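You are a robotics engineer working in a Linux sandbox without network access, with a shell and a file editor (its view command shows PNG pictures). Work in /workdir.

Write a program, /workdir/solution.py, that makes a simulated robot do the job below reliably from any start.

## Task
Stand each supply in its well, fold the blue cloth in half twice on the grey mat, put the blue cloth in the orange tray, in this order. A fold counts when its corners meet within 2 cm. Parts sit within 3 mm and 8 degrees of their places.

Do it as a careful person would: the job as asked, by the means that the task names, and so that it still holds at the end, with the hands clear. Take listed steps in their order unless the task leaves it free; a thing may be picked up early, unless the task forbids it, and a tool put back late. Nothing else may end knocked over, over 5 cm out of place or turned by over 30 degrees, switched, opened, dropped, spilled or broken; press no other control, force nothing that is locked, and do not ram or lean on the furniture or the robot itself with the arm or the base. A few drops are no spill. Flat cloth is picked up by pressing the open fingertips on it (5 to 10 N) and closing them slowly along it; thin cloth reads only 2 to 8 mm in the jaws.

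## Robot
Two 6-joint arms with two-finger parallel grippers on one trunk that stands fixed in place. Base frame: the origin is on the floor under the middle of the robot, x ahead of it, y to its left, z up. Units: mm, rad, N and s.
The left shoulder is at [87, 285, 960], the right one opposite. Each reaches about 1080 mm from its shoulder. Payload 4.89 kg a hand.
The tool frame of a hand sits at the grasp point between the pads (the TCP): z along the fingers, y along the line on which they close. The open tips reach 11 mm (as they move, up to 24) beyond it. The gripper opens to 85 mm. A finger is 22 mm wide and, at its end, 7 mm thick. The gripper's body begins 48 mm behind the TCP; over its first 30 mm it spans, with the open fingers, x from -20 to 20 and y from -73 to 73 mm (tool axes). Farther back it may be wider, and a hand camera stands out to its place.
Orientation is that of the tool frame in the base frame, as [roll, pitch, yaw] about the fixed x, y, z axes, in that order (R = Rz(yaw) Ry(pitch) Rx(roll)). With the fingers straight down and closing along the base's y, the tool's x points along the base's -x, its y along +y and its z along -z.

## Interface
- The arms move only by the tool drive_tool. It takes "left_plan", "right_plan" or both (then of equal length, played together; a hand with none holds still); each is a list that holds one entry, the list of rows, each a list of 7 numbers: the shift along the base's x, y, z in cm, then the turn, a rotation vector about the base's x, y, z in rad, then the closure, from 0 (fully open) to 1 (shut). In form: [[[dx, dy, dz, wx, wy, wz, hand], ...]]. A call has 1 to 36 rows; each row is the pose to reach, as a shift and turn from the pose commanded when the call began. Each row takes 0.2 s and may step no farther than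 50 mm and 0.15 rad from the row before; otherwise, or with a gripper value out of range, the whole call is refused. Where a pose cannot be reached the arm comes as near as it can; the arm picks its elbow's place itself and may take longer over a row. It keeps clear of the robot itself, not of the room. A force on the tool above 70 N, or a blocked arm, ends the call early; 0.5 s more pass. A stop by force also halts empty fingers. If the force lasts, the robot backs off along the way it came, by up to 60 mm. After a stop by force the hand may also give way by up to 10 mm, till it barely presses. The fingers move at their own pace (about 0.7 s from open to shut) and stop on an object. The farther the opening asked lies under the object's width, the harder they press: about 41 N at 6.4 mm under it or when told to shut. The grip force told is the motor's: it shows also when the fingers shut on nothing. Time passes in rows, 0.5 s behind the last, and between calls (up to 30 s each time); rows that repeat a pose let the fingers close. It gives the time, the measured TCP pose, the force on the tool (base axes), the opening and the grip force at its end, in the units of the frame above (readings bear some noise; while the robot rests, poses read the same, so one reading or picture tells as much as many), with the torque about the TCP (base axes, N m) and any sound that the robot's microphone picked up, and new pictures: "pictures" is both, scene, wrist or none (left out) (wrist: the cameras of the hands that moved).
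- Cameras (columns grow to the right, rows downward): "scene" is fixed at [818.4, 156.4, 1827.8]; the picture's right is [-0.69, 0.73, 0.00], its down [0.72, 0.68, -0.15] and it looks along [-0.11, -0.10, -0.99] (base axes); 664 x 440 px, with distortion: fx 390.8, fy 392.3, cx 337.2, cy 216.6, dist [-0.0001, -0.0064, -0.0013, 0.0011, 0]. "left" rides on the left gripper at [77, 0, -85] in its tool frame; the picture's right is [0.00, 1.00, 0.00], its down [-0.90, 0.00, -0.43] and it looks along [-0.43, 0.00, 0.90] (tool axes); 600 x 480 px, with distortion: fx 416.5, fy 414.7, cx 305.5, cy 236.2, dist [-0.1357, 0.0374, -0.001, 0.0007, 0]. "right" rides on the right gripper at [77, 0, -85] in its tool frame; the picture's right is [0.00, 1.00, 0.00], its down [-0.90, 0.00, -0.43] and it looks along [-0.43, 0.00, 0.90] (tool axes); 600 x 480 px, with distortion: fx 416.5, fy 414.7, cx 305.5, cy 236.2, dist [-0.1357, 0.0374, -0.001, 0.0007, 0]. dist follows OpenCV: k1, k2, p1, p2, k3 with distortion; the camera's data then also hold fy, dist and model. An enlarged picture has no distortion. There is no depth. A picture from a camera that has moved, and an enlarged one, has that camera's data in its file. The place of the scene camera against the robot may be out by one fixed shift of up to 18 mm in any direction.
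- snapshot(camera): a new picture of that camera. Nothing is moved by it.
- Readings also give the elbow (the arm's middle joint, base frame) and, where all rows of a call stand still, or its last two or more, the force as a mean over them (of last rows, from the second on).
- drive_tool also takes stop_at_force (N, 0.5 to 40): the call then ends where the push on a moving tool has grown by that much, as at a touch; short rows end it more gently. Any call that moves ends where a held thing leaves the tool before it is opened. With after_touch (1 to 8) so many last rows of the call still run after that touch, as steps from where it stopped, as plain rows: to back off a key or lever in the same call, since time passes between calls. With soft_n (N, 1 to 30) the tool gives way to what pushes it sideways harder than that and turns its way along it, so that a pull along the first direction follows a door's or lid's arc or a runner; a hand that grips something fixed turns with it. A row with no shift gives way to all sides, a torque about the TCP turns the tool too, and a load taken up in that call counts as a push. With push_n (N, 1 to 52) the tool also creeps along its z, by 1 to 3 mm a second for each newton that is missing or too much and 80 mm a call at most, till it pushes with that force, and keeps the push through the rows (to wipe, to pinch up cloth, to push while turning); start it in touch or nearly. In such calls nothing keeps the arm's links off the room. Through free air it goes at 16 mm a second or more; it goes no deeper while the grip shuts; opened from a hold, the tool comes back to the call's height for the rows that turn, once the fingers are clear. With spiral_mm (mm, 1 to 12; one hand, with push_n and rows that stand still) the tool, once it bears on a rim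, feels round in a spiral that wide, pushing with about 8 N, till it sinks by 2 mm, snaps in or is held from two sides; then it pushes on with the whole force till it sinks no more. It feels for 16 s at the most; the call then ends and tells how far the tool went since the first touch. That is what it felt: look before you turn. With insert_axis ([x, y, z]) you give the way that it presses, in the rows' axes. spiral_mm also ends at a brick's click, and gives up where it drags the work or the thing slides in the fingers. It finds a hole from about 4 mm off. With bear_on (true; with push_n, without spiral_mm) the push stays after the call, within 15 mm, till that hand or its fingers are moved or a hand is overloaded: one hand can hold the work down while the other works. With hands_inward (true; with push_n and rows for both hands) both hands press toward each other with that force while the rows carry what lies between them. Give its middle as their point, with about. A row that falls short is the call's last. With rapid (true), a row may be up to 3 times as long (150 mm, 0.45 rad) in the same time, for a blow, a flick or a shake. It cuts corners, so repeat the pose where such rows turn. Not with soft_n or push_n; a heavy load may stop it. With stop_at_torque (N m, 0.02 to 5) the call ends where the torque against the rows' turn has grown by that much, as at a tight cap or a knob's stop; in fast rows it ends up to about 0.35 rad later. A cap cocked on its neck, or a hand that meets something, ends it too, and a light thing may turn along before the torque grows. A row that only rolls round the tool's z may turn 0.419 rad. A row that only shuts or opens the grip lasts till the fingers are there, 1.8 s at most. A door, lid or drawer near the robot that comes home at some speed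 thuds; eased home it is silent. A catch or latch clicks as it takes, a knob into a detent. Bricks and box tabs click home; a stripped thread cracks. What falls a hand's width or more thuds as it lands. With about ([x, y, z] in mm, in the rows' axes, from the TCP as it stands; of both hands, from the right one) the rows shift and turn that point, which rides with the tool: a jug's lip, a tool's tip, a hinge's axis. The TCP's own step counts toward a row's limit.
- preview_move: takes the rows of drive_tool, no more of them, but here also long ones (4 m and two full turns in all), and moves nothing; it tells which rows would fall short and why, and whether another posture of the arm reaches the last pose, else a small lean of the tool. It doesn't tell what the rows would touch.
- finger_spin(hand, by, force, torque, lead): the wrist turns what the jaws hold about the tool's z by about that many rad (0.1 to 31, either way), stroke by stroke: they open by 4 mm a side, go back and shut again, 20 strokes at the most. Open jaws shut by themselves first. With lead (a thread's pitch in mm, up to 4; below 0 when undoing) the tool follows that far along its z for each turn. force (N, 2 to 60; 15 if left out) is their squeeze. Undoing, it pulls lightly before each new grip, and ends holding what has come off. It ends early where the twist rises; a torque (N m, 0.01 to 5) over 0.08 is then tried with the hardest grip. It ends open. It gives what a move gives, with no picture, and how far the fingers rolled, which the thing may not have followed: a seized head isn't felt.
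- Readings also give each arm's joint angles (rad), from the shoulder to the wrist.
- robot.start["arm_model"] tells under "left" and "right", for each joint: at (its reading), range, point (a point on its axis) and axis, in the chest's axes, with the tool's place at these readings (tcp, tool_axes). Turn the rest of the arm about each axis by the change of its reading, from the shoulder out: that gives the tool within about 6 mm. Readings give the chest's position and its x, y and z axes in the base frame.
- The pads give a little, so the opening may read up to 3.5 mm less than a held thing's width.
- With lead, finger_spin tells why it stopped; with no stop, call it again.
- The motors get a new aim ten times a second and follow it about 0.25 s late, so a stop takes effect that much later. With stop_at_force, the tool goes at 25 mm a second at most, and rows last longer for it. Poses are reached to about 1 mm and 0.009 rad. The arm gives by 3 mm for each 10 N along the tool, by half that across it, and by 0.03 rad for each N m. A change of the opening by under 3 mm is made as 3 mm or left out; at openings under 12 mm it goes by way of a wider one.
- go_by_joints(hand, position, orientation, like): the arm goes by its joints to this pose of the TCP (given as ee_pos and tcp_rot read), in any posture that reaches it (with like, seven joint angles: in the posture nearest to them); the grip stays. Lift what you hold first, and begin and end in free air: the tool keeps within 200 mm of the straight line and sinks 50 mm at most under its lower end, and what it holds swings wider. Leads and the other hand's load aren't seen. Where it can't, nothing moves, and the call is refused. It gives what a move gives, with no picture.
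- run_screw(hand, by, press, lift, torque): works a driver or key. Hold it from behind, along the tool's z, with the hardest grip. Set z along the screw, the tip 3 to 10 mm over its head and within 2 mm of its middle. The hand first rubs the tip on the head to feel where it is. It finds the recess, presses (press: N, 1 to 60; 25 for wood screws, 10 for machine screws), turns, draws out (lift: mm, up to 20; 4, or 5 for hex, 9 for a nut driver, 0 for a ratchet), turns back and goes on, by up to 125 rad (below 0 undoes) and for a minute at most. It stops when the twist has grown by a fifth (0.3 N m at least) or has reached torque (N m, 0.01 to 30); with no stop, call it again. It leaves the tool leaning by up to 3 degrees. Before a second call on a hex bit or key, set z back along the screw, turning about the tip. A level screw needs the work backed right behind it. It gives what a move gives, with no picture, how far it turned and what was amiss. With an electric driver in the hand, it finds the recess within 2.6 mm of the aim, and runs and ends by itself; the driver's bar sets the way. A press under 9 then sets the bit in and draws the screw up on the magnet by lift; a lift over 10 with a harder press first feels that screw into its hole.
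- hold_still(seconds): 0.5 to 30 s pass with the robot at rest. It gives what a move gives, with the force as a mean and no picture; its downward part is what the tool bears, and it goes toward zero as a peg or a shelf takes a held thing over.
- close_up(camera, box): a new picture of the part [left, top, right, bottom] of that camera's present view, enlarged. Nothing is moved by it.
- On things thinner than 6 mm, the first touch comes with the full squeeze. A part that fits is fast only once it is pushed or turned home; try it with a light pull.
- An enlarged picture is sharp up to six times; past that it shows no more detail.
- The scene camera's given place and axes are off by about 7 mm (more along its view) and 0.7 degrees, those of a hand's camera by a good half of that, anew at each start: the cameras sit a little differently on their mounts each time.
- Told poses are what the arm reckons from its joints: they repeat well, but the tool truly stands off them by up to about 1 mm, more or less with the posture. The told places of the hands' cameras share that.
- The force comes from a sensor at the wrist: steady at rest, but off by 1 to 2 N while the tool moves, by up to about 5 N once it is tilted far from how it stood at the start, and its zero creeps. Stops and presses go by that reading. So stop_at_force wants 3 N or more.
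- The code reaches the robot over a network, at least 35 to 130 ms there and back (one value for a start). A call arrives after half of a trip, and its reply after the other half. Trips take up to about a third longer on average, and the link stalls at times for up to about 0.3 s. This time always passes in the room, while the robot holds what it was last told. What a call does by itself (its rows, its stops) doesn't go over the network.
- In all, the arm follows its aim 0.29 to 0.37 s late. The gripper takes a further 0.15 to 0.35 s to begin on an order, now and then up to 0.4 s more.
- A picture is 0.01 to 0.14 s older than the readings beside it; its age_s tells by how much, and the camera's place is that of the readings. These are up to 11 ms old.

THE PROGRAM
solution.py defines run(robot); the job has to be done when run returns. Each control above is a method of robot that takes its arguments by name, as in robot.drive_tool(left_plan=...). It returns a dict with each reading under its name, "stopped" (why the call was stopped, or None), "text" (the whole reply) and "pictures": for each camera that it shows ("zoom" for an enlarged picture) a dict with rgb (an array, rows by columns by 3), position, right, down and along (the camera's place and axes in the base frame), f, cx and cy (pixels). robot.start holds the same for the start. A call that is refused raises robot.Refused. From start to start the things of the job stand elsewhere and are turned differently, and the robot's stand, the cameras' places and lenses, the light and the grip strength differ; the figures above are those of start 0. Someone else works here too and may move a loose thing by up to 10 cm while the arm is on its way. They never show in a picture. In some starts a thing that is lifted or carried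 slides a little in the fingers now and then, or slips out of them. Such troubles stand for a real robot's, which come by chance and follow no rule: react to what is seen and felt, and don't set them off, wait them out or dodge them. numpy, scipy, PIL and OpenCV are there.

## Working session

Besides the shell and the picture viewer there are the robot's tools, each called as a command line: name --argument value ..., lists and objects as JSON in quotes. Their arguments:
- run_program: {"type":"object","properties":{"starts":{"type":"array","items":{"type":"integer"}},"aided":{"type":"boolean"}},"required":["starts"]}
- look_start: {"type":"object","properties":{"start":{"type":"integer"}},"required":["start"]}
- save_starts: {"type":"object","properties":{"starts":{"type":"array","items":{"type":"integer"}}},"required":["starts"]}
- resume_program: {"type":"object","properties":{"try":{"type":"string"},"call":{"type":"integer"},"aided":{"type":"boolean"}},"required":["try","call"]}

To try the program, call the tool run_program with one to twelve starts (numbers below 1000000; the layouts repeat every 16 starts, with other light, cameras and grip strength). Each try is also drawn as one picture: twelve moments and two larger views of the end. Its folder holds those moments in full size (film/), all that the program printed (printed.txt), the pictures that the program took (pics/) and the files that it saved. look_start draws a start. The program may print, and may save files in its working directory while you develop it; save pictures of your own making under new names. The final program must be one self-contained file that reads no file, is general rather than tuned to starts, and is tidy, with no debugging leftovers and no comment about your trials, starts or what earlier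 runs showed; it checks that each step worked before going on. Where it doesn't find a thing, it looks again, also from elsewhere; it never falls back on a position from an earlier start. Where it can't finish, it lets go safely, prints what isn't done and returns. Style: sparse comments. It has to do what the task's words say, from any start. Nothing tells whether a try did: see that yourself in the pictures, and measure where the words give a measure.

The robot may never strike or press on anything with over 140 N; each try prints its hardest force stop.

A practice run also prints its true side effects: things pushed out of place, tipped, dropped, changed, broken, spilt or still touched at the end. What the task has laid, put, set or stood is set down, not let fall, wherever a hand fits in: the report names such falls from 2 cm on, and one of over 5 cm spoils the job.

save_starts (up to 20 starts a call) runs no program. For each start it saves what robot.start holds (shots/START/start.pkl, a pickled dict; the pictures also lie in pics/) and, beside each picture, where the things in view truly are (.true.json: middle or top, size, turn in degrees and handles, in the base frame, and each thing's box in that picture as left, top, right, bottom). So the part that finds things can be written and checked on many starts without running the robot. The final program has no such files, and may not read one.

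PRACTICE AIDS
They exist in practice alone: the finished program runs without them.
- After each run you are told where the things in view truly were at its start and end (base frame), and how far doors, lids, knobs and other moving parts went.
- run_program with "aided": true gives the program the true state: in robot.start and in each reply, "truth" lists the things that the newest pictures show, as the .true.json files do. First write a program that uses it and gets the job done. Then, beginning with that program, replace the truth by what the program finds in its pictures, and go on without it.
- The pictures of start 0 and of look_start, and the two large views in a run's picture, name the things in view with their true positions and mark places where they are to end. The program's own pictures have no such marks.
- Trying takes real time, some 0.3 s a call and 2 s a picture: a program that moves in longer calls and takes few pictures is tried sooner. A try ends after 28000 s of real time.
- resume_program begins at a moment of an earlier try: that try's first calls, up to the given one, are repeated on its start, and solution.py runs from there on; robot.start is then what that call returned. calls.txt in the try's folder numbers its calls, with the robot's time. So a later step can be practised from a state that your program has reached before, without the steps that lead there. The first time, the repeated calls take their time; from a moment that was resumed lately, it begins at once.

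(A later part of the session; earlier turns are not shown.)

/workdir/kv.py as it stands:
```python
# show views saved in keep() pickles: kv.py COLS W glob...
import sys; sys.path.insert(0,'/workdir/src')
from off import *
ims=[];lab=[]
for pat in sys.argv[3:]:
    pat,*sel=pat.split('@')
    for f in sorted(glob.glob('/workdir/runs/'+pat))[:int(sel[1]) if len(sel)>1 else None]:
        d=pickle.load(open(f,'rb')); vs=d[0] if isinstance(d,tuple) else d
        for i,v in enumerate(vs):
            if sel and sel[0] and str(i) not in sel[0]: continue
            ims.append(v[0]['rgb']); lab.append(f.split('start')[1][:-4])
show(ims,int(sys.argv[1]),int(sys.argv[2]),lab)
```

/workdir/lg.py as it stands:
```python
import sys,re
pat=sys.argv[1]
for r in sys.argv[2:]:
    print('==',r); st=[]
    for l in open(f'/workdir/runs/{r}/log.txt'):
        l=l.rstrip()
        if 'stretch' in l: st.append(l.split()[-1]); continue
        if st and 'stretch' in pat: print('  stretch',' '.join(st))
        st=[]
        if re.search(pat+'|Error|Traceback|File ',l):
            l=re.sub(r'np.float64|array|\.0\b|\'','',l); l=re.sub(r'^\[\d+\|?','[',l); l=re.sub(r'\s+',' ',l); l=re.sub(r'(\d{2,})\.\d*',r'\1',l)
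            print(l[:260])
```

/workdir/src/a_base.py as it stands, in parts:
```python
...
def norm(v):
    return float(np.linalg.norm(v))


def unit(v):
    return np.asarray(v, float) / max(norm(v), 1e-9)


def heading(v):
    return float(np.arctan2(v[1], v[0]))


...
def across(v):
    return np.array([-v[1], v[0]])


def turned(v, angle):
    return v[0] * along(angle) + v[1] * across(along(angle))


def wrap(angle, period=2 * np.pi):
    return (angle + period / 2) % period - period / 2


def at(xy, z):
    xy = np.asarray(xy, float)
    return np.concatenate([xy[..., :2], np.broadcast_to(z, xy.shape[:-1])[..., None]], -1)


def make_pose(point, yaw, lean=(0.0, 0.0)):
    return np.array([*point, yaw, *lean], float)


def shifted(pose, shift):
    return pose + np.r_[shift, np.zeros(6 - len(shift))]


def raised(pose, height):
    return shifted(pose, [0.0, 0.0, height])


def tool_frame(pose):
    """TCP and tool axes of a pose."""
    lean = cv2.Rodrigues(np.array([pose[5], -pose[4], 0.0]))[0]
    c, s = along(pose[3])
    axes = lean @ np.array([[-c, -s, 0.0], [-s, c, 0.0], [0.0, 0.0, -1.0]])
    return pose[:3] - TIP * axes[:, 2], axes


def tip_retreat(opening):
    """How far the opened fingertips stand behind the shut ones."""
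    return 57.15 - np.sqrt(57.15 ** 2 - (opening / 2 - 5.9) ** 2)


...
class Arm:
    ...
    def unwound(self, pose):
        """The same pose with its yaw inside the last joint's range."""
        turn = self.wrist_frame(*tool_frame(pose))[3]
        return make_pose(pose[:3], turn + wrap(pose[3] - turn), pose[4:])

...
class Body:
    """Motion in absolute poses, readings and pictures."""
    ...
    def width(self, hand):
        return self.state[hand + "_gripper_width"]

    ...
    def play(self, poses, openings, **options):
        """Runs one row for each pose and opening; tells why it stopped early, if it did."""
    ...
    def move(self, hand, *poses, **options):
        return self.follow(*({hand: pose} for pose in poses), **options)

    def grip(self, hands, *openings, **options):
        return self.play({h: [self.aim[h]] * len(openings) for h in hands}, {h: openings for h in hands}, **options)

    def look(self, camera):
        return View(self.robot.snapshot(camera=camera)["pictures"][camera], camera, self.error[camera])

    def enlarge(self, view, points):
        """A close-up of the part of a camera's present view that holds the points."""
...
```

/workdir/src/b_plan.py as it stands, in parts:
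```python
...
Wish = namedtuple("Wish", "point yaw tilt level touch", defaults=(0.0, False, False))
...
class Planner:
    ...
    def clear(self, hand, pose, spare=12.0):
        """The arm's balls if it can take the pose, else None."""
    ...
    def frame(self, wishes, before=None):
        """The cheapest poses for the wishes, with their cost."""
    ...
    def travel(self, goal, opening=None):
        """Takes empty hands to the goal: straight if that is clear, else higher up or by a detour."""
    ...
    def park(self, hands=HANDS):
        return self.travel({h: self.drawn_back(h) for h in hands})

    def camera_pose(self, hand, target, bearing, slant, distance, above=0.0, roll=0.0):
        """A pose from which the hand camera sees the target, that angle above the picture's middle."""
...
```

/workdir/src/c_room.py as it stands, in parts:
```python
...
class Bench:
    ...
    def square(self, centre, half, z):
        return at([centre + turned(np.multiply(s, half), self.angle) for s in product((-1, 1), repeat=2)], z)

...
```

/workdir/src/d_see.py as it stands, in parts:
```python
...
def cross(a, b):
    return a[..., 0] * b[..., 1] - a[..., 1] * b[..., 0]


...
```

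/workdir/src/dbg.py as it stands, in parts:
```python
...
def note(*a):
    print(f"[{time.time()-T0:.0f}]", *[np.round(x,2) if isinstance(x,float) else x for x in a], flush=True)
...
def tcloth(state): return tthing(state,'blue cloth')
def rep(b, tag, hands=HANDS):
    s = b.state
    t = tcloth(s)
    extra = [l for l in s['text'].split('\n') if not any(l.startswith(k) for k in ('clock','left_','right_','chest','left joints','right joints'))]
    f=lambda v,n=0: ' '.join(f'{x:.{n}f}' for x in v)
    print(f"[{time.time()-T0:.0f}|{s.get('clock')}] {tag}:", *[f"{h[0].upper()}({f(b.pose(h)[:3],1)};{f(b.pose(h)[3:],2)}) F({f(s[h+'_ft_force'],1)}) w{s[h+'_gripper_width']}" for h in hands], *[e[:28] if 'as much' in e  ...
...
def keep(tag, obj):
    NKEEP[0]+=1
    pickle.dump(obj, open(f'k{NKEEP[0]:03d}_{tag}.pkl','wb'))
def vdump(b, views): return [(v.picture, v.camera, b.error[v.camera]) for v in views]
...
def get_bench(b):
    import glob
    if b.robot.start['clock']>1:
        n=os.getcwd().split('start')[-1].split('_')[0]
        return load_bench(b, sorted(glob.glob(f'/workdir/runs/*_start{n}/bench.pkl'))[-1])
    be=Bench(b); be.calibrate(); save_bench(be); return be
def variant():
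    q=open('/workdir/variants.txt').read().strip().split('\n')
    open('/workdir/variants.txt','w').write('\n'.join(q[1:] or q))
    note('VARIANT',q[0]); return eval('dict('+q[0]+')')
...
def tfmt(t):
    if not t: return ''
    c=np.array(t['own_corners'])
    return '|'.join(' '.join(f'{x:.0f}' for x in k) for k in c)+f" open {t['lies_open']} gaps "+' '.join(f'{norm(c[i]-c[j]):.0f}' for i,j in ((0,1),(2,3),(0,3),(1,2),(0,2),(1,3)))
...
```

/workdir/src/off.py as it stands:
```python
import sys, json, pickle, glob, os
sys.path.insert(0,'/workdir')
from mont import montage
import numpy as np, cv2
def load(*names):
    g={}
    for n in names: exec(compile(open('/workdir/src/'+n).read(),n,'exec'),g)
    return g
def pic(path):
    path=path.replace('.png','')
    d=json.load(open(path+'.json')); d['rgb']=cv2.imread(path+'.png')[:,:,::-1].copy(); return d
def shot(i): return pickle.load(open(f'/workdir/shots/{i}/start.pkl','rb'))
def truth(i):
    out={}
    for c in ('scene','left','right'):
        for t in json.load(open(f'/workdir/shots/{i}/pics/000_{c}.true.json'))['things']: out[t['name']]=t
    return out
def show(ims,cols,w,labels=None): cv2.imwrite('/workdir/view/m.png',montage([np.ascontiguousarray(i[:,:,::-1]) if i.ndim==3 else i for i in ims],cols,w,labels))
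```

```bash
cd /workdir && cp src/exp.py src/exp_loop.py && cat > src/exp.py <<'E'

QUICK=True
def run(robot):
    b = Body(robot); be = get_bench(b); plan=be.plan
    V=variant(); h='right'; z=be.z+1
    shots=[]
    def T(): return tcloth(robot.snapshot(camera='scene'))
    def spy(p,half=70):
        shots.append(b.enlarge(eye,np.array(list(product((-half,half),repeat=3)))*.7+p))
    def P(xy,zz,yaw,tilt=0.): 
        yaw=b.arm[h].unwound(make_pose(at(xy,zz),yaw))[3]
        return plan.frame({h:Wish(at(xy,zz),yaw,tilt,True,False)})[1][h]
    plan.park()
    for sw,sl in product((0,.3,-.3,.6),(1.15,1.0,.85)):
        pose=plan.camera_pose('left',at(be.middle+[-20,-40],z+40),-1.0+sw,sl,380,0.1)
        if plan.clear('left',pose) is not None and plan.travel({'left':pose},85): break
    b.grip(['left'],85); eye=b.look('left')
    try:
      for it in range(V.get('n',2)):
        t=T(); O=np.mean(t['own_corners'],0)[:2]; u=unit(np.array(t['centre'][:2])-O)
        op=V['op']
        if V['mode']==1: p=O+u*V['d']; yaw=wrap(heading(u),np.pi); sh=0*u
        else: p=O+u*(V['d']-op/2); yaw=wrap(heading(u)+np.pi/2,np.pi); sh=u*op/2*V.get('k',1)
        g=P(p,z,yaw); yaw=g[3]
        plan.travel({h:raised(g,80)},op)
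        b.move(h,raised(g,8-tip_retreat(op)),speed=110)
        b.grip([h],*[op]*6,push_n=V['push']); shots.append(b.look(h)); rep(b,'touch',[h])
        ops=np.linspace(op,0,int(op/V.get('st',4))+1)[1:]
        a=b.aim[h]
        b.play({h:[shifted(a,sh*(1-o/op)) for o in np.r_[op,ops]]},{h:list(ops)+[0]},push_n=V['push'])
        spy(at(O,z+15)); rep(b,'shut',[h])
        a=b.aim[h]
        b.move(h,shifted(a,at(20*u,60)),shifted(a,at(90*u,200)),speed=90,dwell=3); spy(b.aim[h][:3]-[0,0,80],110); rep(b,'up',[h])
        if b.width(h)<.6: break
        e=a[:2]
        b.move(h,P(e+150*u,z+175,yaw),P(e+150*u,z+140,yaw),P(e+70*u,z+60,yaw),P(e,z+8,yaw),speed=90,dwell=1); spy(at(O+60*u,z+15),100); rep(b,'down',[h])
        b.grip([h],15,30,45,60); b.move(h,raised(b.aim[h],120)); shots.append(b.look(h)); spy(at(O+60*u,z+15),100); note('RES',tfmt(T()))
    finally:
        keep('spy',vdump(b,shots))
E
cat > variants.txt <<'E'
mode=1,op=84,d=28,push=8
mode=2,op=56,d=45,push=8
E
./build.sh a_base.py b_plan.py c_room.py d_see.py e_cloth.py dbg.py exp.py logwrap.py
```

```text
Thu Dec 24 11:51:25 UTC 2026
```

resume_program --try "022_start1" --call 59 --aided true

```text
start 1: the program ran to its end; ended at 182 s after 36 calls; force stops 0; side effects: none; picture: runs/023_start1/film.png
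truly, at the start (base frame, mm): glue stick middle [794.0, 115.0, 784.0], turned 122.0 degrees; small alcohol bottle middle [672.0, 215.0, 792.0], turned 138.0 degrees; grease pot middle [664.0, 287.0, 768.0], turned -35.0 degrees; dust brush middle [751.0, 188.0, 779.0], turned -66.0 degrees; scouring block middle [697.0, 140.0, 770.0], turned 72.0 degrees; blue cloth middle [818.0, -71.0, 761.0], its own corners [[837.0, 34.0, 743.0], [848.0, -62.0, 743.0], [885.0, -140.0, 743.0], [724.0, -72.0, 743.0]], 30% lying open; grey mat top [815.0, -100.0, 742.0], turned -90.0 degrees; care tray top [800.0, -420.0, 744.0], turned -90.0 degrees; orange tray middle [800.0, -420.0, 751.0], turned -90.0 degrees
truly, at the end (base frame, mm): glue stick middle [794.0, 115.0, 784.0], turned 122.0 degrees; small alcohol bottle middle [672.0, 215.0, 792.0], turned 138.0 degrees; grease pot middle [664.0, 287.0, 768.0], turned -35.0 degrees; dust brush middle [751.0, 188.0, 779.0], turned -66.0 degrees; scouring block middle [697.0, 140.0, 770.0], turned 72.0 degrees; blue cloth middle [791.0, -103.0, 759.0], its own corners [[806.0, -184.0, 767.0], [800.0, -178.0, 761.0], [793.0, -176.0, 747.0], [803.0, -182.0, 774.0]], 20% lying open; grey mat top [815.0, -100.0, 742.0], turned -90.0 degrees; care tray top [800.0, -420.0, 744.0], turned -90.0 degrees; orange tray middle [800.0, -420.0, 751.0], turned -90.0 degrees
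```

resume_program --try "022_start1" --call 59 --aided true

```text
start 1: the program ran to its end; ended at 177 s after 36 calls; force stops 0; side effects: none; picture: runs/024_start1/film.png
truly, at the start (base frame, mm): glue stick middle [794.0, 115.0, 784.0], turned 122.0 degrees; small alcohol bottle middle [672.0, 215.0, 792.0], turned 138.0 degrees; grease pot middle [664.0, 287.0, 768.0], turned -35.0 degrees; dust brush middle [751.0, 188.0, 779.0], turned -66.0 degrees; scouring block middle [697.0, 140.0, 770.0], turned 72.0 degrees; blue cloth middle [818.0, -71.0, 761.0], its own corners [[837.0, 34.0, 743.0], [848.0, -62.0, 743.0], [885.0, -140.0, 743.0], [724.0, -72.0, 743.0]], 30% lying open; grey mat top [815.0, -100.0, 742.0], turned -90.0 degrees; care tray top [800.0, -420.0, 744.0], turned -90.0 degrees; orange tray middle [800.0, -420.0, 751.0], turned -90.0 degrees
truly, at the end (base frame, mm): glue stick middle [794.0, 115.0, 784.0], turned 122.0 degrees; small alcohol bottle middle [672.0, 215.0, 792.0], turned 138.0 degrees; grease pot middle [664.0, 287.0, 768.0], turned -35.0 degrees; dust brush middle [751.0, 188.0, 779.0], turned -66.0 degrees; scouring block middle [697.0, 140.0, 770.0], turned 72.0 degrees; blue cloth middle [798.0, -72.0, 747.0], its own corners [[794.0, -153.0, 743.0], [797.0, -114.0, 744.0], [825.0, -138.0, 744.0], [799.0, -152.0, 744.0]], 28% lying open; grey mat top [815.0, -100.0, 742.0], turned -90.0 degrees; care tray top [800.0, -420.0, 744.0], turned -90.0 degrees; orange tray middle [800.0, -420.0, 751.0], turned -90.0 degrees
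```

```bash
cd /workdir; ls -d runs/02[3-9]*; for r in runs/02[34]*; do stat -c %y $r/log.txt; python3 lg.py . $(basename $r); done; python3 kv.py 6 330 '02[34]*/*spy.pkl'
```

```text
runs/023_start1
runs/024_start1
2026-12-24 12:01:43.430818452 +0000
== 023_start1
[] VARIANT mode=1,op=84,d=28,push=8
[138] touch: R(802 -153 729;-1.48 0.00 0.01) F(-1.1 -0.1 7.7) w86 (799 -186 746|805 -182 743|815 -179 743|803 -183 747, 0.26, 770)
[144] shut: R(802 -153 743;-1.48 0.01 0.00) F(0.6 -0.3 6.9) w6.7 (802 -180 779|804 -178 763|804 -175 753|803 -173 783, 0.19, 787)
[148] up: R(793 -64 938;-1.48 -0.00 -0.00) F(-0.3 -0.2 -0.2) w6.7 (792 -91 974|794 -89 958|794 -86 949|794 -84 979, 0.15, 982)
[153] down: R(802 -153 746;-1.48 -0.00 0.00) F(-0.5 0.7 1) w6.7 (801 -180 782|803 -178 766|803 -175 757|803 -173 787, 0.18, 790)
[] RES 801 -185 771|798 -180 758|791 -179 750|802 -179 775 open 0.23 gaps 14 27 7 11 24 17
[162] touch: R(796 -153 728;-1.53 -0.00 -0.00) F(-0.9 -1.6 8.6) w85 (801 -185 771|798 -180 758|791 -179 750|802 -179 775, 0.23, 782)
[168] shut: R(796 -152 741;-1.53 0.00 0.00) F(-0.1 0 0.9) w18 stopped in row 18 (right hand): the held thing left the tool; the commanded pose is now the measured one (803 -183 767|798 -180 760|799 -176 749|801 -178 779, 0.19, 787)
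[172] up: R(792 -63 942;-1.53 0.00 0.00) F(-0.3 -0.9 -0.8) w7.2 (795 -95 966|797 -88 951|792 -85 945|797 -88 979, 0.15, 988)
[177] down: R(796 -152 751;-1.53 0.00 0.00) F(0 0.6 0.5) w7.2 (799 -184 775|801 -177 760|795 -175 755|800 -178 788, 0.18, 797)
[] RES 806 -184 767|800 -178 761|793 -176 747|803 -182 774 open 0.2 gaps 10 29 8 16 25 14
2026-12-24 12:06:02.978829399 +0000
== 024_start1
[] VARIANT mode=2,op=56,d=45,push=8
[137] touch: R(803 -164 740;0.09 0.00 0.01) F(-0.8 0.2 6.9) w57 (799 -184 750|804 -182 743|814 -179 744|802 -181 753, 0.27, 771)
[141] shut: R(801 -137 745;0.09 0.01 0.00) F(-0.3 -3.1 8.5) w4.1 (796 -139 753|802 -146 744|813 -170 746|801 -139 755, 0.25, 771)
[145] up: R(792 -47 941;0.09 -0.00 -0.00) F(-0.2 -0.3 -0.3) w3.5 (787 -48 949|792 -52 932|830 -132 777|791 -48 951, 0.2, 963)
[150] down: R(800 -136 747;0.09 -0.01 0.00) F(-0.6 0.7 2.2) w4.1 (795 -138 755|801 -143 744|821 -159 747|800 -138 757, 0.25, 769)
[] RES 797 -161 753|803 -149 743|819 -154 744|802 -160 754 open 0.27 gaps 17 21 5 17 25 16
[159] touch: R(802 -137 739;0.13 -0.01 0.01) F(-0.9 0.7 8) w57 (797 -161 753|803 -149 743|819 -154 744|802 -160 754, 0.27, 761)
[163] shut: R(799 -111 744;0.13 -0.00 0.00) F(-0.1 -3.7 9.4) w4.1 (793 -112 760|798 -112 743|814 -148 753|793 -113 762, 0.24, 776)
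[168] up: R(787 -21 940;0.13 -0.01 0.00) F(0.4 -0.4 -0.4) w4.1 (781 -23 956|785 -22 939|833 -106 788|781 -23 957, 0.19, 971)
[172] down: R(798 -109 747;0.13 -0.00 0.00) F(-0.4 0.9 1.1) w4.1 (792 -111 763|797 -111 746|825 -138 747|792 -112 764, 0.25, 778)
[] RES 794 -153 743|797 -114 744|825 -138 744|799 -152 744 open 0.28 gaps 39 30 5 37 34 38
```

View /workdir/view/m.png

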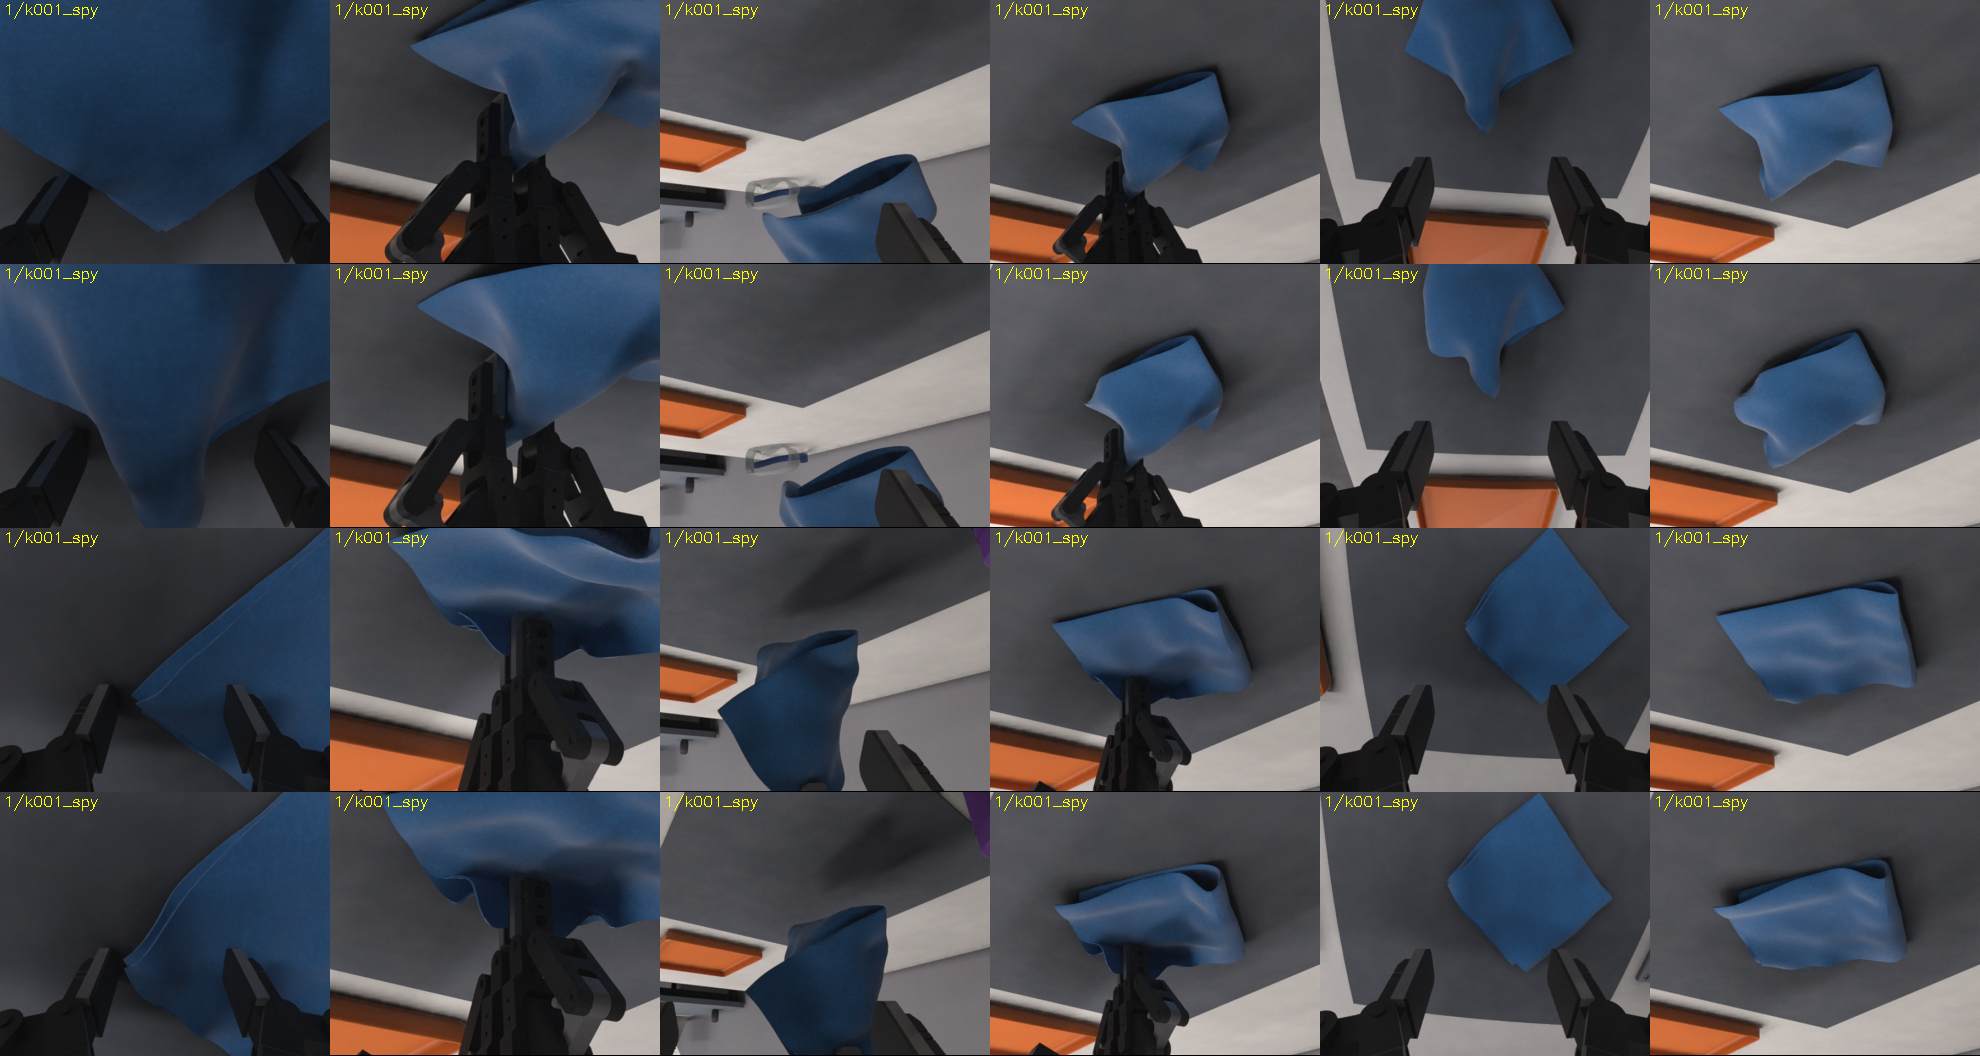

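```bash
cd /workdir
for s in 0 1 3 5 14 7; do echo == $s; grep -B1 -A1 STOPPED runs/022_start$s/log.txt | grep -v '^--' | head -9 | sed -E 's/^\[[0-9]+\|/[/; s/;[^)]*\)/)/g; s/([0-9]{2,})\.[0-9]*/\1/g; s/the commanded pose.*//' | cut -c1-200; done; grep -h extra runs/022_*/log.txt | awk '{printf "%d ",$3}'
```

```text
== 0
[215] extra 24
[85] STOPPED: R(739 -54 783) F(-0.2 -0.1 0.2) w0.0 L(972 -53 788) F(0.0 -0.7 0.1) w2.5 stopped in row 20 (right hand): the held thing left the tool)
[87] down: R(739 -100 750) F(-0.2 -0.1 0.2) w0.0 L(970 -93 758) F(0.6 -0.4 0.0) w2.5 left hand out of reach, approached as far as the arm can: row 4 (row 4: joint 3 at its end (1 is at the shoulder)) 
[1509] extra 25
[647] STOPPED: L(942 -120 967) F(0.1 -1.6 -1.4) w2.8 R(708 -121 963) F(0.2 -0.5 0.9) w1.9 left hand out of reach, approached as far as the arm can: row 4 (row 4: joint 3 at its end (1 is at the should
[652] down: L(940 136 749) F(0.0 0.0 1.0) w2.8 R(709 135 750) F(-0.5 -1.0 3.1) w1.9 ('699 144 771|723 56 760|955 150 750|835 -29 754', 0.43, 771)
[1912] extra -22
[774] STOPPED: L(756 -47 809) F(2.1 -0.2 1.1) w1.9 R(895 -59 802) F(-1.4 0.3 1.0) w3.7 left hand out of reach, approached as far as the arm can: row 19 (row 19: the arm would meet the other arm) ('744
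[774] down: L(757 -51 806) F(2.8 -1.9 0.5) w1.9 R(895 -71 794) F(-2.6 0.7 0.7) w3.7 left hand out of reach, approached as far as the arm can: row 1 (row 1: the arm would meet the other arm) ('745 -63 
== 1
[470] pinch: R(880 -188 743) F(-1.6 0.9 6.8) w4.9 L(850 -5.8 743) F(0.7 -3.4 6.7) w1.2 ('634 -35 743|871 3 743|897 -210 758|664 -201 747', 0.72, 764)
[477] STOPPED: R(618 -165 1001) F(0.1 -0.1 -0.3) w2.9 L(618 -33 1001) F(0.5 -0.6 -1.0) w0.0 stopped in row 26 (left hand): the held thing left the tool)
[478] up: R(618 -164 1006) F(-0.4 -0.3 -0.4) w2.9 L(619 -34 1005) F(-0.2 -1.2 -0.1) w0.0 ('628 -146 741|638 -73 834|637 -184 1021|571 -157 821', 0.13, 1026)
[1932] extra -41
[695] STOPPED: R(824 -256 1001) F(-2.8 0.2 -0.4) w2.3 L(718 -252 1001) F(1.9 -0.9 -0.8) w2.0 stops so far: 1 stopped in row 1 (left hand): the arm was blocked (arm near the other arm))
[700] down: R(823 2.4 751) F(0.2 -0.5 0.4) w2.3 L(721 3.2 752) F(0.2 0.1 -0.5) w2.0 stops so far: 1 ('824 -34 743|708 25 774|669 -156 761|860 -135 772', 0.48, 796)
== 3
[881] extra -51
[422] STOPPED: R(868 9.6 762) F(-0.2 2.5 -0.3) w2.2 L(881 92 752) F(-1.5 -3.3 1.5) w3.2 right hand out of reach, approached as far as the arm can: row 23 (row 23: joint 3 at its end (1 is at the shoul
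[423] down: R(869 8.8 760) F(0.3 2.1 -0.1) w2.2 L(881 92 753) F(-1.0 -2.4 -0.2) w3.2 right hand out of reach, approached as far as the arm can: row 1 (row 1: joint 3 at its end (1 is at the shoulder))
== 5
[617] extra -36
[282] STOPPED: R(880 -53 785) F(0.2 1.3 -0.2) w3.6 L(880 57 784) F(0.0 -1.2 -1.1) w2.3 stops so far: 1 stopped in row 22 (left hand): the arm was blocked (arm near the other arm))
[283] down: R(891 -53 778) F(0.8 0.7 -0.1) w3.6 L(895 57 772) F(0.3 -1.9 0.3) w2.3 left hand out of reach, approached as far as the arm can: row 2 (row 2: the arm would meet the other arm) right hand 
[1458] extra -34
[585] STOPPED: R(877 -54 785) F(1.2 0.0 1.1) w3.6 L(878 59 786) F(0.8 -0.9 -0.7) w3.6 stops so far: 2 stopped in row 22 (left hand): the arm was blocked (arm near the other arm))
[586] down: R(880 -54 785) F(1.5 0.3 0.2) w3.6 L(879 60 785) F(1.0 -1.2 -1.0) w3.6 left hand out of reach, approached as far as the arm can: row 2 (row 2: the arm would meet the other arm) right hand 
[2054] extra -42
[749] STOPPED: R(874 -152 1006) F(0.6 -0.9 1.6) w2.1 L(770 -150 1005) F(0.8 0.3 -0.9) w10 left hand out of reach, approached as far as the arm can: row 2 (row 2: joint 3 at its end (1 is at the should
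[753] down: R(874 65 791) F(6.3 -3.6 3.7) w2.1 L(769 68 788) F(-4.8 0.6 -1.7) w10 right hand out of reach, approached as far as the arm can: row 18 (row 18: the arm would meet the other arm) stops so 
== 14
[602] pinch: L(928 110 743) F(-4.3 1.2 6.9) w1.9 R(710 108 745) F(2.8 0.2 7.6) w1.9 ('669 -110 749|691 130 743|939 120 745|904 -61 743', 0.83, 764)
[607] STOPPED: L(838 148 993) F(-0.3 -0.1 0.4) w1.9 R(776 78 992) F(1.0 -0.7 1.1) w0.7 stopped in row 19 (right hand): the held thing left the tool)
[621] up: L(714 126 1006) F(0.1 -0.7 0.2) w1.9 R(843 125 1007) F(0.9 -0.6 -0.7) w0.7 ('645 264 741|797 108 783|705 117 1007|764 130 820', 0.14, 1020)
[1595] extra 25
[628] STOPPED: L(662 126 967) F(-0.6 -0.2 1.1) w1.9 R(894 124 975) F(1.7 -0.8 -0.3) w0.7 right hand out of reach, approached as far as the arm can: row 4 (row 4: joint 3 at its end (1 is at the should
[633] down: L(660 -130 750) F(-0.2 0.2 1.0) w1.9 R(894 -131 751) F(1.2 1.3 -0.3) w0.7 ('680 204 743|685 20 743|652 -139 751|640 15 743', 0.33, 784)
[1862] extra -45
[719] STOPPED: L(932 48 996) F(0.2 -1.7 0.7) w2.4 R(931 -47 1000) F(1.2 -0.4 1.6) w1.9 right hand out of reach, approached as far as the arm can: row 3 (row 3: joint 3 at its end (1 is at the shoulder
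[724] down: L(675 49 753) F(0.3 -1.2 1.0) w2.4 R(675 -44 751) F(1.7 0.5 0.8) w1.9 ('722 93 749|770 31 745|859 -30 744|740 -56 760', 0.34, 786)
== 7
[620] extra -35
[267] STOPPED: L(765 -108 819) F(1.4 -0.9 -0.3) w7.2 R(879 -116 815) F(-1.5 0.8 0.7) w4.0 left hand out of reach, approached as far as the arm can: row 18 (row 18: the arm would meet the other arm) ('
[268] down: L(765 -118 812) F(1.2 -0.4 0.5) w7.2 R(879 -128 806) F(-1.3 0.7 0.7) w3.6 left hand out of reach, approached as far as the arm can: row 1 (row 1: the arm would meet the other arm) ('788 -1
[739] extra -38
[300] STOPPED: R(876 -252 1006) F(-1.0 -0.4 -0.3) w4.0 L(769 -253 1010) F(2.7 2.2 1.6) w7.2 right hand out of reach, approached as far as the arm can: row 2 (row 2: the arm would meet the other arm) (
[305] down: R(876 3.6 752) F(-1.7 -0.8 0.7) w4.0 L(769 4.6 754) F(2.6 1.4 5.0) w7.2 ('774 -69 743|838 -57 747|835 -55 749|814 -13 743', 0.18, 779)
[884] extra -39
[340] STOPPED: L(769 -87 834) F(1.4 -0.1 0.7) w3.6 R(874 -101 826) F(-0.8 0.5 0.6) w3.2 left hand out of reach, approached as far as the arm can: row 17 (row 17: the arm would meet the other arm) ('89
[341] down: L(769 -98 827) F(1.5 -0.8 1.1) w3.6 R(874 -114 816) F(-1.7 0.7 0.7) w3.2 left hand out of reach, approached as far as the arm can: row 1 (row 1: the arm would meet the other arm) ('890 -13
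1 24 16 -10 11 22 19 25 -35 -12 -22 24 18 -15 20 15 11 -5 -36 7 12 23 5 -34 -37 17 -41 0 -43 8 -24 15 7 4 -4 25 -30 -45 25 5 -5 0 11 -35 -30 -35 5 9 18 4 -28 -42 11 7 -3 12 -51 -37 -41 0 5 -3 3 -3 -3 5 7 2 1 7 15 8 4 -29 1 2 -32 -8 5 -36 23 25 -34 -18 25 -4 -42 -6 6 -6 -8 4 1 -35 -38 -39 -51 -53 25 -32 20 6 10 -31 -35 -29 -4 -45 10 10 -28 
```

```bash
cd /workdir && cat > src/exp.py <<'E'

QUICK=True
def run(robot):
    b = Body(robot); be = get_bench(b); plan=be.plan
    V=variant(); h='right'; z=be.z+1
    shots=[]
    def T(): return tcloth(robot.snapshot(camera='scene'))
    def spy(p,half=70):
        shots.append(b.enlarge(eye,np.array(list(product((-half,half),repeat=3)))*.7+p))
    def P(xy,zz,yaw,lean=(0,0)): return b.arm[h].unwound(make_pose(at(xy,zz),yaw,lean))
    def g2(edge,u,d,op,drop,push=8):
        yaw=wrap(heading(u)+np.pi/2-.3,np.pi)+.3
        g=P(edge+u*(d-op/2),z+drop/2,yaw,u*drop/op); yaw=g[3]
        plan.travel({h:raised(g,80)},op)
        b.move(h,raised(g,8-tip_retreat(op)),speed=110)
        ops=np.r_[[op]*5,np.linspace(op,0,int(op/4)+1)]
        a=b.aim[h]
        b.play({h:[shifted(a,u*(op-o)/2) for o in np.r_[op,ops]]},{h:list(ops)+[0]},push_n=push)
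        spy(at(edge+30*u,z+15)); rep(b,'shut',[h]); return yaw
    plan.park()
    for sw,sl in product((0,.3,.6,.8),(1.15,1.0,.85)):
        pose=plan.camera_pose('left',at(be.middle+[-20,-40],z+40),-1.4+sw,sl,380,0.1)
        if plan.clear('left',pose) is not None and plan.travel({'left':pose},85): break
    b.grip(['left'],85); eye=b.look('left')
    try:
        t=T(); c=np.array(t['own_corners'])[:,:2]; c=c[np.argsort(c[:,0])]; A=c[2:].mean(0); B=c[:2].mean(0); u=unit(B-A)
        v=across(u); v*=np.sign(v@(np.array(t['centre'][:2])-A)); d=V['d']; s=V['s']
        w=turned(u,V.get('ang',0)*cross(u,v))
        yaw=g2(A+v*s,w,d,d+12,V.get('drop',2))
        p0=b.aim[h][:2]; q=p0-A; p1=B-u*(q@u)+v*(q@v); r=norm(p1-p0)/2; ln=V['lean']; tw=-V.get('tw',0)*cross(u,v)
        b.move(h,*[P(p0+(p1-p0)*k,z+hh,yaw+tw*k,-u*ln*k) for k,hh in ((.04,20),(.25,.6*r),(.5,.7*r),(.8,.5*r),(1,14))],speed=70,dwell=1)
        spy(at(p1,z+15),90); rep(b,'over',[h])
        a=b.aim[h]; ax=tool_frame(a)[1]; y=ax[:,1]*np.sign(-ax[:2,1]@u); ops=[10,20,30,40,50,60]
        b.play({h:[shifted(a,y*o/2) for o in ops]},{h:ops}); spy(at(p1,z+15),90); rep(b,'open',[h])
        a=b.aim[h]; b.move(h,shifted(a,at(u*45,8)),shifted(a,at(u*60,100)),speed=70); spy(at(p1,z+15),90); shots.append(b.enlarge(be.scene,be.square(p1,100,z))); note('FOLD',tfmt(T()))
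        t=T(); O=np.mean(t['own_corners'],0)[:2]; u=unit(np.array(t['centre'][:2])-O)
        yaw=g2(O,u,V['d2'],V['d2']+14,V['drop2'])
        a=b.aim[h]
        b.move(h,shifted(a,at(20*u,60)),shifted(a,at(90*u,200)),speed=90,dwell=3); spy(b.aim[h][:3]-[0,0,80],110); rep(b,'up',[h])
        e=a[:2]
        b.move(h,P(e+150*u,z+175,yaw),P(e+150*u,z+130,yaw),P(e+70*u,z+55,yaw),P(e,z+8,yaw),speed=90,dwell=1); spy(at(O+60*u,z+15),100); rep(b,'down',[h])
        b.grip([h],15,30,45,60); b.move(h,raised(b.aim[h],120)); shots.append(b.look(h)); spy(at(O+60*u,z+15),100); note('RES',tfmt(T()))
    finally:
        keep('spy',vdump(b,shots))
E
cat > variants.txt <<'E'
d=36,s=55,lean=.7,d2=45,drop2=5
d=28,s=30,lean=.7,d2=55,drop2=4
d=42,s=0,ang=.785,lean=.7,d2=36,drop2=4
E
sed -i "s/ims.append(v\[0\]\['rgb'\])/ims.append(v[0]['rgb'][::-1,::-1] if v[0]['down'][2]>.3 else v[0]['rgb'])/" kv.py
./build.sh a_base.py b_plan.py c_room.py d_see.py e_cloth.py dbg.py exp.py logwrap.py
```

```text
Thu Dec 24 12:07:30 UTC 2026
```

resume_program --try "022_start1" --call 42 --aided true

```text
start 1: the program ran to its end; ended at 152 s after 36 calls; force stops 0; side effects: none; picture: runs/025_start1/film.png
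truly, at the start (base frame, mm): glue stick middle [794.0, 115.0, 784.0], turned 122.0 degrees; small alcohol bottle middle [672.0, 215.0, 792.0], turned 138.0 degrees; grease pot middle [664.0, 287.0, 768.0], turned -35.0 degrees; dust brush middle [751.0, 188.0, 779.0], turned -66.0 degrees; scouring block middle [697.0, 140.0, 770.0], turned 72.0 degrees; blue cloth middle [818.0, -71.0, 761.0], its own corners [[837.0, 34.0, 743.0], [848.0, -62.0, 743.0], [885.0, -140.0, 743.0], [724.0, -72.0, 743.0]], 30% lying open; grey mat top [815.0, -100.0, 742.0], turned -90.0 degrees; care tray top [800.0, -420.0, 744.0], turned -90.0 degrees; orange tray middle [800.0, -420.0, 751.0], turned -90.0 degrees
truly, at the end (base frame, mm): glue stick middle [794.0, 115.0, 784.0], turned 122.0 degrees; small alcohol bottle middle [672.0, 215.0, 792.0], turned 138.0 degrees; scouring block middle [697.0, 140.0, 770.0], turned 72.0 degrees; blue cloth middle [744.0, -99.0, 750.0], its own corners [[700.0, -139.0, 754.0], [701.0, -156.0, 763.0], [685.0, -160.0, 761.0], [704.0, -142.0, 743.0]], 26% lying open; grey mat top [815.0, -100.0, 742.0], turned -90.0 degrees; care tray top [800.0, -420.0, 744.0], turned -90.0 degrees; orange tray middle [800.0, -420.0, 751.0], turned -90.0 degrees
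```

resume_program --try "022_start1" --call 42 --aided true

```text
start 1: the program ran to its end; ended at 146 s after 31 calls; force stops 0; side effects: none; picture: runs/026_start1/film.png
truly, at the start (base frame, mm): glue stick middle [794.0, 115.0, 784.0], turned 122.0 degrees; small alcohol bottle middle [672.0, 215.0, 792.0], turned 138.0 degrees; grease pot middle [664.0, 287.0, 768.0], turned -35.0 degrees; dust brush middle [751.0, 188.0, 779.0], turned -66.0 degrees; scouring block middle [697.0, 140.0, 770.0], turned 72.0 degrees; blue cloth middle [818.0, -71.0, 761.0], its own corners [[837.0, 34.0, 743.0], [848.0, -62.0, 743.0], [885.0, -140.0, 743.0], [724.0, -72.0, 743.0]], 30% lying open; grey mat top [815.0, -100.0, 742.0], turned -90.0 degrees; care tray top [800.0, -420.0, 744.0], turned -90.0 degrees; orange tray middle [800.0, -420.0, 751.0], turned -90.0 degrees
truly, at the end (base frame, mm): glue stick middle [794.0, 115.0, 784.0], turned 122.0 degrees; small alcohol bottle middle [672.0, 215.0, 792.0], turned 138.0 degrees; scouring block middle [697.0, 140.0, 770.0], turned 72.0 degrees; blue cloth middle [740.0, -97.0, 747.0], its own corners [[683.0, -146.0, 743.0], [700.0, -158.0, 748.0], [680.0, -160.0, 751.0], [683.0, -150.0, 743.0]], 27% lying open; grey mat top [815.0, -100.0, 742.0], turned -90.0 degrees; care tray top [800.0, -420.0, 744.0], turned -90.0 degrees; orange tray middle [800.0, -420.0, 751.0], turned -90.0 degrees
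```

resume_program --try "022_start1" --call 42 --aided true

```text
start 1: the program ran to its end; ended at 144 s after 31 calls; force stops 0; side effects: none; picture: runs/027_start1/film.png
truly, at the start (base frame, mm): glue stick middle [794.0, 115.0, 784.0], turned 122.0 degrees; small alcohol bottle middle [672.0, 215.0, 792.0], turned 138.0 degrees; grease pot middle [664.0, 287.0, 768.0], turned -35.0 degrees; dust brush middle [751.0, 188.0, 779.0], turned -66.0 degrees; scouring block middle [697.0, 140.0, 770.0], turned 72.0 degrees; blue cloth middle [818.0, -71.0, 761.0], its own corners [[837.0, 34.0, 743.0], [848.0, -62.0, 743.0], [885.0, -140.0, 743.0], [724.0, -72.0, 743.0]], 30% lying open; grey mat top [815.0, -100.0, 742.0], turned -90.0 degrees; care tray top [800.0, -420.0, 744.0], turned -90.0 degrees; orange tray middle [800.0, -420.0, 751.0], turned -90.0 degrees
truly, at the end (base frame, mm): glue stick middle [794.0, 115.0, 784.0], turned 122.0 degrees; small alcohol bottle middle [672.0, 215.0, 792.0], turned 138.0 degrees; dust brush middle [751.0, 188.0, 779.0], turned -66.0 degrees; scouring block middle [697.0, 140.0, 770.0], turned 72.0 degrees; blue cloth middle [742.0, -123.0, 752.0], its own corners [[700.0, -36.0, 744.0], [793.0, -158.0, 743.0], [662.0, -123.0, 764.0], [643.0, -117.0, 743.0]], 37% lying open; grey mat top [815.0, -100.0, 742.0], turned -90.0 degrees; care tray top [800.0, -420.0, 744.0], turned -90.0 degrees; orange tray middle [800.0, -420.0, 751.0], turned -90.0 degrees
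```

```bash
cd /workdir; for r in runs/02[567]*; do python3 lg.py . $(basename $r); done; python3 kv.py 5 330 '02[567]*/*spy.pkl'
```

```text
== 025_start1
[] VARIANT d=36,s=55,lean=.7,d2=45,drop2=5
[] TRAVEL TROUBLE clock: 103
left_ee_pos: [752, 89, 934]
left_tcp_rot: [3.138, 0.801, 1.74]
left_ft_force: [-0.7, -0.6, -0.5]
left_wrist_torque: [-0.08, -0.06, -0.04]
left_gripper_width: 85
left_gripper_force {right: ([ 490 , -420, 1040, 0. , 0. , 0. ])} {right: ([ 915, -108, 823, 1.579, -0.042, -0. ])}
[] TRAVEL TROUBLE clock: 105
left_ee_pos: [752, 88, 934]
left_tcp_rot: [3.138, 0.801, 1.74]
left_ft_force: [-1, -0.5, -1.5]
left_wrist_torque: [-0.19, -0.11, 0.01]
left_gripper_width: 85
left_gripper_force: {right: ([ 871, -140, 850, 1.569, -0.039, 0.002])} {right: ([ 915, -108, 823, 1.579, -0.042, -0. ])}
[] TRAVEL TROUBLE clock: 108
left_ee_pos: [752, 88, 934]
left_tcp_rot: [3.138, 0.801, 1.74]
left_ft_force: [-1.1, -0.7, -1.1]
left_wrist_torque: [-0.13, -0.11, 0]
left_gripper_width: 85
left_gripper_force: {right: ([ 871, -140, 851, 1.576, -0.037, 0.002])} {right: ([ 915, -108, 823, 1.579, -0.042, -0. ])}
[116] shut: R(893 -108 743;1.58 -0.04 0.00) F(2 -0.4 6.4) w6.1 (676 -164 743|919 -139 753|913 -152 774|684 -167 745, 0.47, 774)
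[120] over: R(706 -110 753;1.58 0.69 0.01) F(-0.2 0.5 2.2) w3.2 (675 -164 743|721 -146 770|705 -164 776|683 -167 744, 0.25, 792)
[122] open: R(728 -109 771;1.58 0.69 0.00) F(-1.3 0.4 1.2) w60 (675 -163 743|699 -157 775|695 -168 769|683 -167 744, 0.25, 790)
[] FOLD 675 -163 743|685 -159 757|674 -166 757|683 -167 744 open 0.25 gaps 18 16 9 13 14 15
[139] shut: R(709 -131 745;-0.77 0.06 0.06) F(-1.4 -1 7.2) w4.9 (708 -131 744|711 -139 783|707 -135 781|713 -137 744, 0.22, 783)
[143] up: R(772 -67 941;-0.77 0.06 0.06) F(-0.1 -0.1 -0.1) w4.3 (770 -66 941|774 -75 980|770 -71 978|776 -72 940, 0.14, 980)
[148] down: R(708 -130 748;-0.78 -0.00 0.00) F(-0.2 0.4 1.4) w4.9 (707 -130 747|713 -136 787|710 -133 785|712 -136 747, 0.22, 787)
[] RES 700 -139 754|701 -156 763|685 -160 761|704 -142 743 open 0.26 gaps 19 32 12 17 27 25
== 026_start1
[] VARIANT d=28,s=30,lean=.7,d2=55,drop2=4
[109] shut: R(901 -133 743;1.58 -0.04 -0.00) F(2.6 0.1 7.6) w3.5 (676 -166 743|900 -155 748|903 -168 748|683 -169 745, 0.48, 761)
[114] over: R(699 -135 752;1.58 0.69 0.01) F(-0.2 0.2 2.1) w2.9 (667 -164 743|705 -149 772|702 -168 762|673 -166 745, 0.26, 781)
[116] open: R(721 -135 771;1.58 0.69 0.01) F(-0.5 -0.1 1.5) w60 (663 -163 743|700 -159 773|705 -170 766|668 -166 744, 0.27, 776)
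[] FOLD 663 -163 743|686 -165 748|675 -170 762|668 -166 744 open 0.27 gaps 24 20 6 18 24 18
[133] shut: R(710 -127 745;-0.78 0.05 0.05) F(-2 -1.8 6.8) w4.9 (705 -124 750|717 -138 783|709 -131 784|709 -128 749, 0.22, 784)
[137] up: R(773 -63 941;-0.78 0.05 0.05) F(-0.5 -0.2 0) w4.9 (768 -60 946|780 -75 979|772 -68 981|772 -65 946, 0.13, 981)
[142] down: R(710 -126 748;-0.79 0.00 -0.01) F(0.8 0.6 2.6) w4.9 (705 -123 753|719 -136 787|711 -129 788|709 -128 753, 0.23, 788)
[] RES 683 -146 743|700 -158 748|680 -160 751|683 -150 743 open 0.27 gaps 21 13 4 20 16 19
== 027_start1
[] VARIANT d=42,s=0,ang=.785,lean=.7,d2=36,drop2=4
[109] shut: R(899 -134 743;0.79 -0.02 0.03) F(2.1 -2.1 8.6) w3.5 (675 -165 743|900 -134 750|899 -136 750|682 -168 745, 0.48, 766)
[114] over: R(700 -135 753;0.79 0.70 0.01) F(0.5 0.9 4.1) w3.2 (610 -124 741|698 -135 758|696 -137 758|614 -132 744, 0.3, 781)
[116] open: R(717 -156 766;0.79 0.70 0.01) F(-0.1 0.2 1.3) w60 (606 -116 741|689 -144 773|688 -147 786|610 -123 744, 0.3, 787)
[] FOLD 606 -116 741|671 -141 763|650 -126 757|610 -123 744 open 0.3 gaps 73 42 9 26 48 66
[130] shut: R(668 -124 744;1.60 0.08 0.00) F(-2.6 -0.2 6.2) w3.2 (643 -121 743|678 -141 746|668 -115 760|658 -121 743, 0.27, 771)
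[134] up: R(759 -122 941;1.60 0.08 -0.00) F(-0.4 -0.2 -0.7) w3.2 (678 -53 761|789 -163 760|758 -113 956|752 -118 931, 0.18, 961)
[139] down: R(669 -124 748;1.60 -0.00 0.00) F(0.2 -0.1 1.1) w3.2 (701 -36 744|798 -158 743|670 -116 763|658 -121 743, 0.34, 784)
[] RES 700 -36 744|793 -158 743|662 -123 764|643 -117 743 open 0.37 gaps 153 29 99 137 97 156
```

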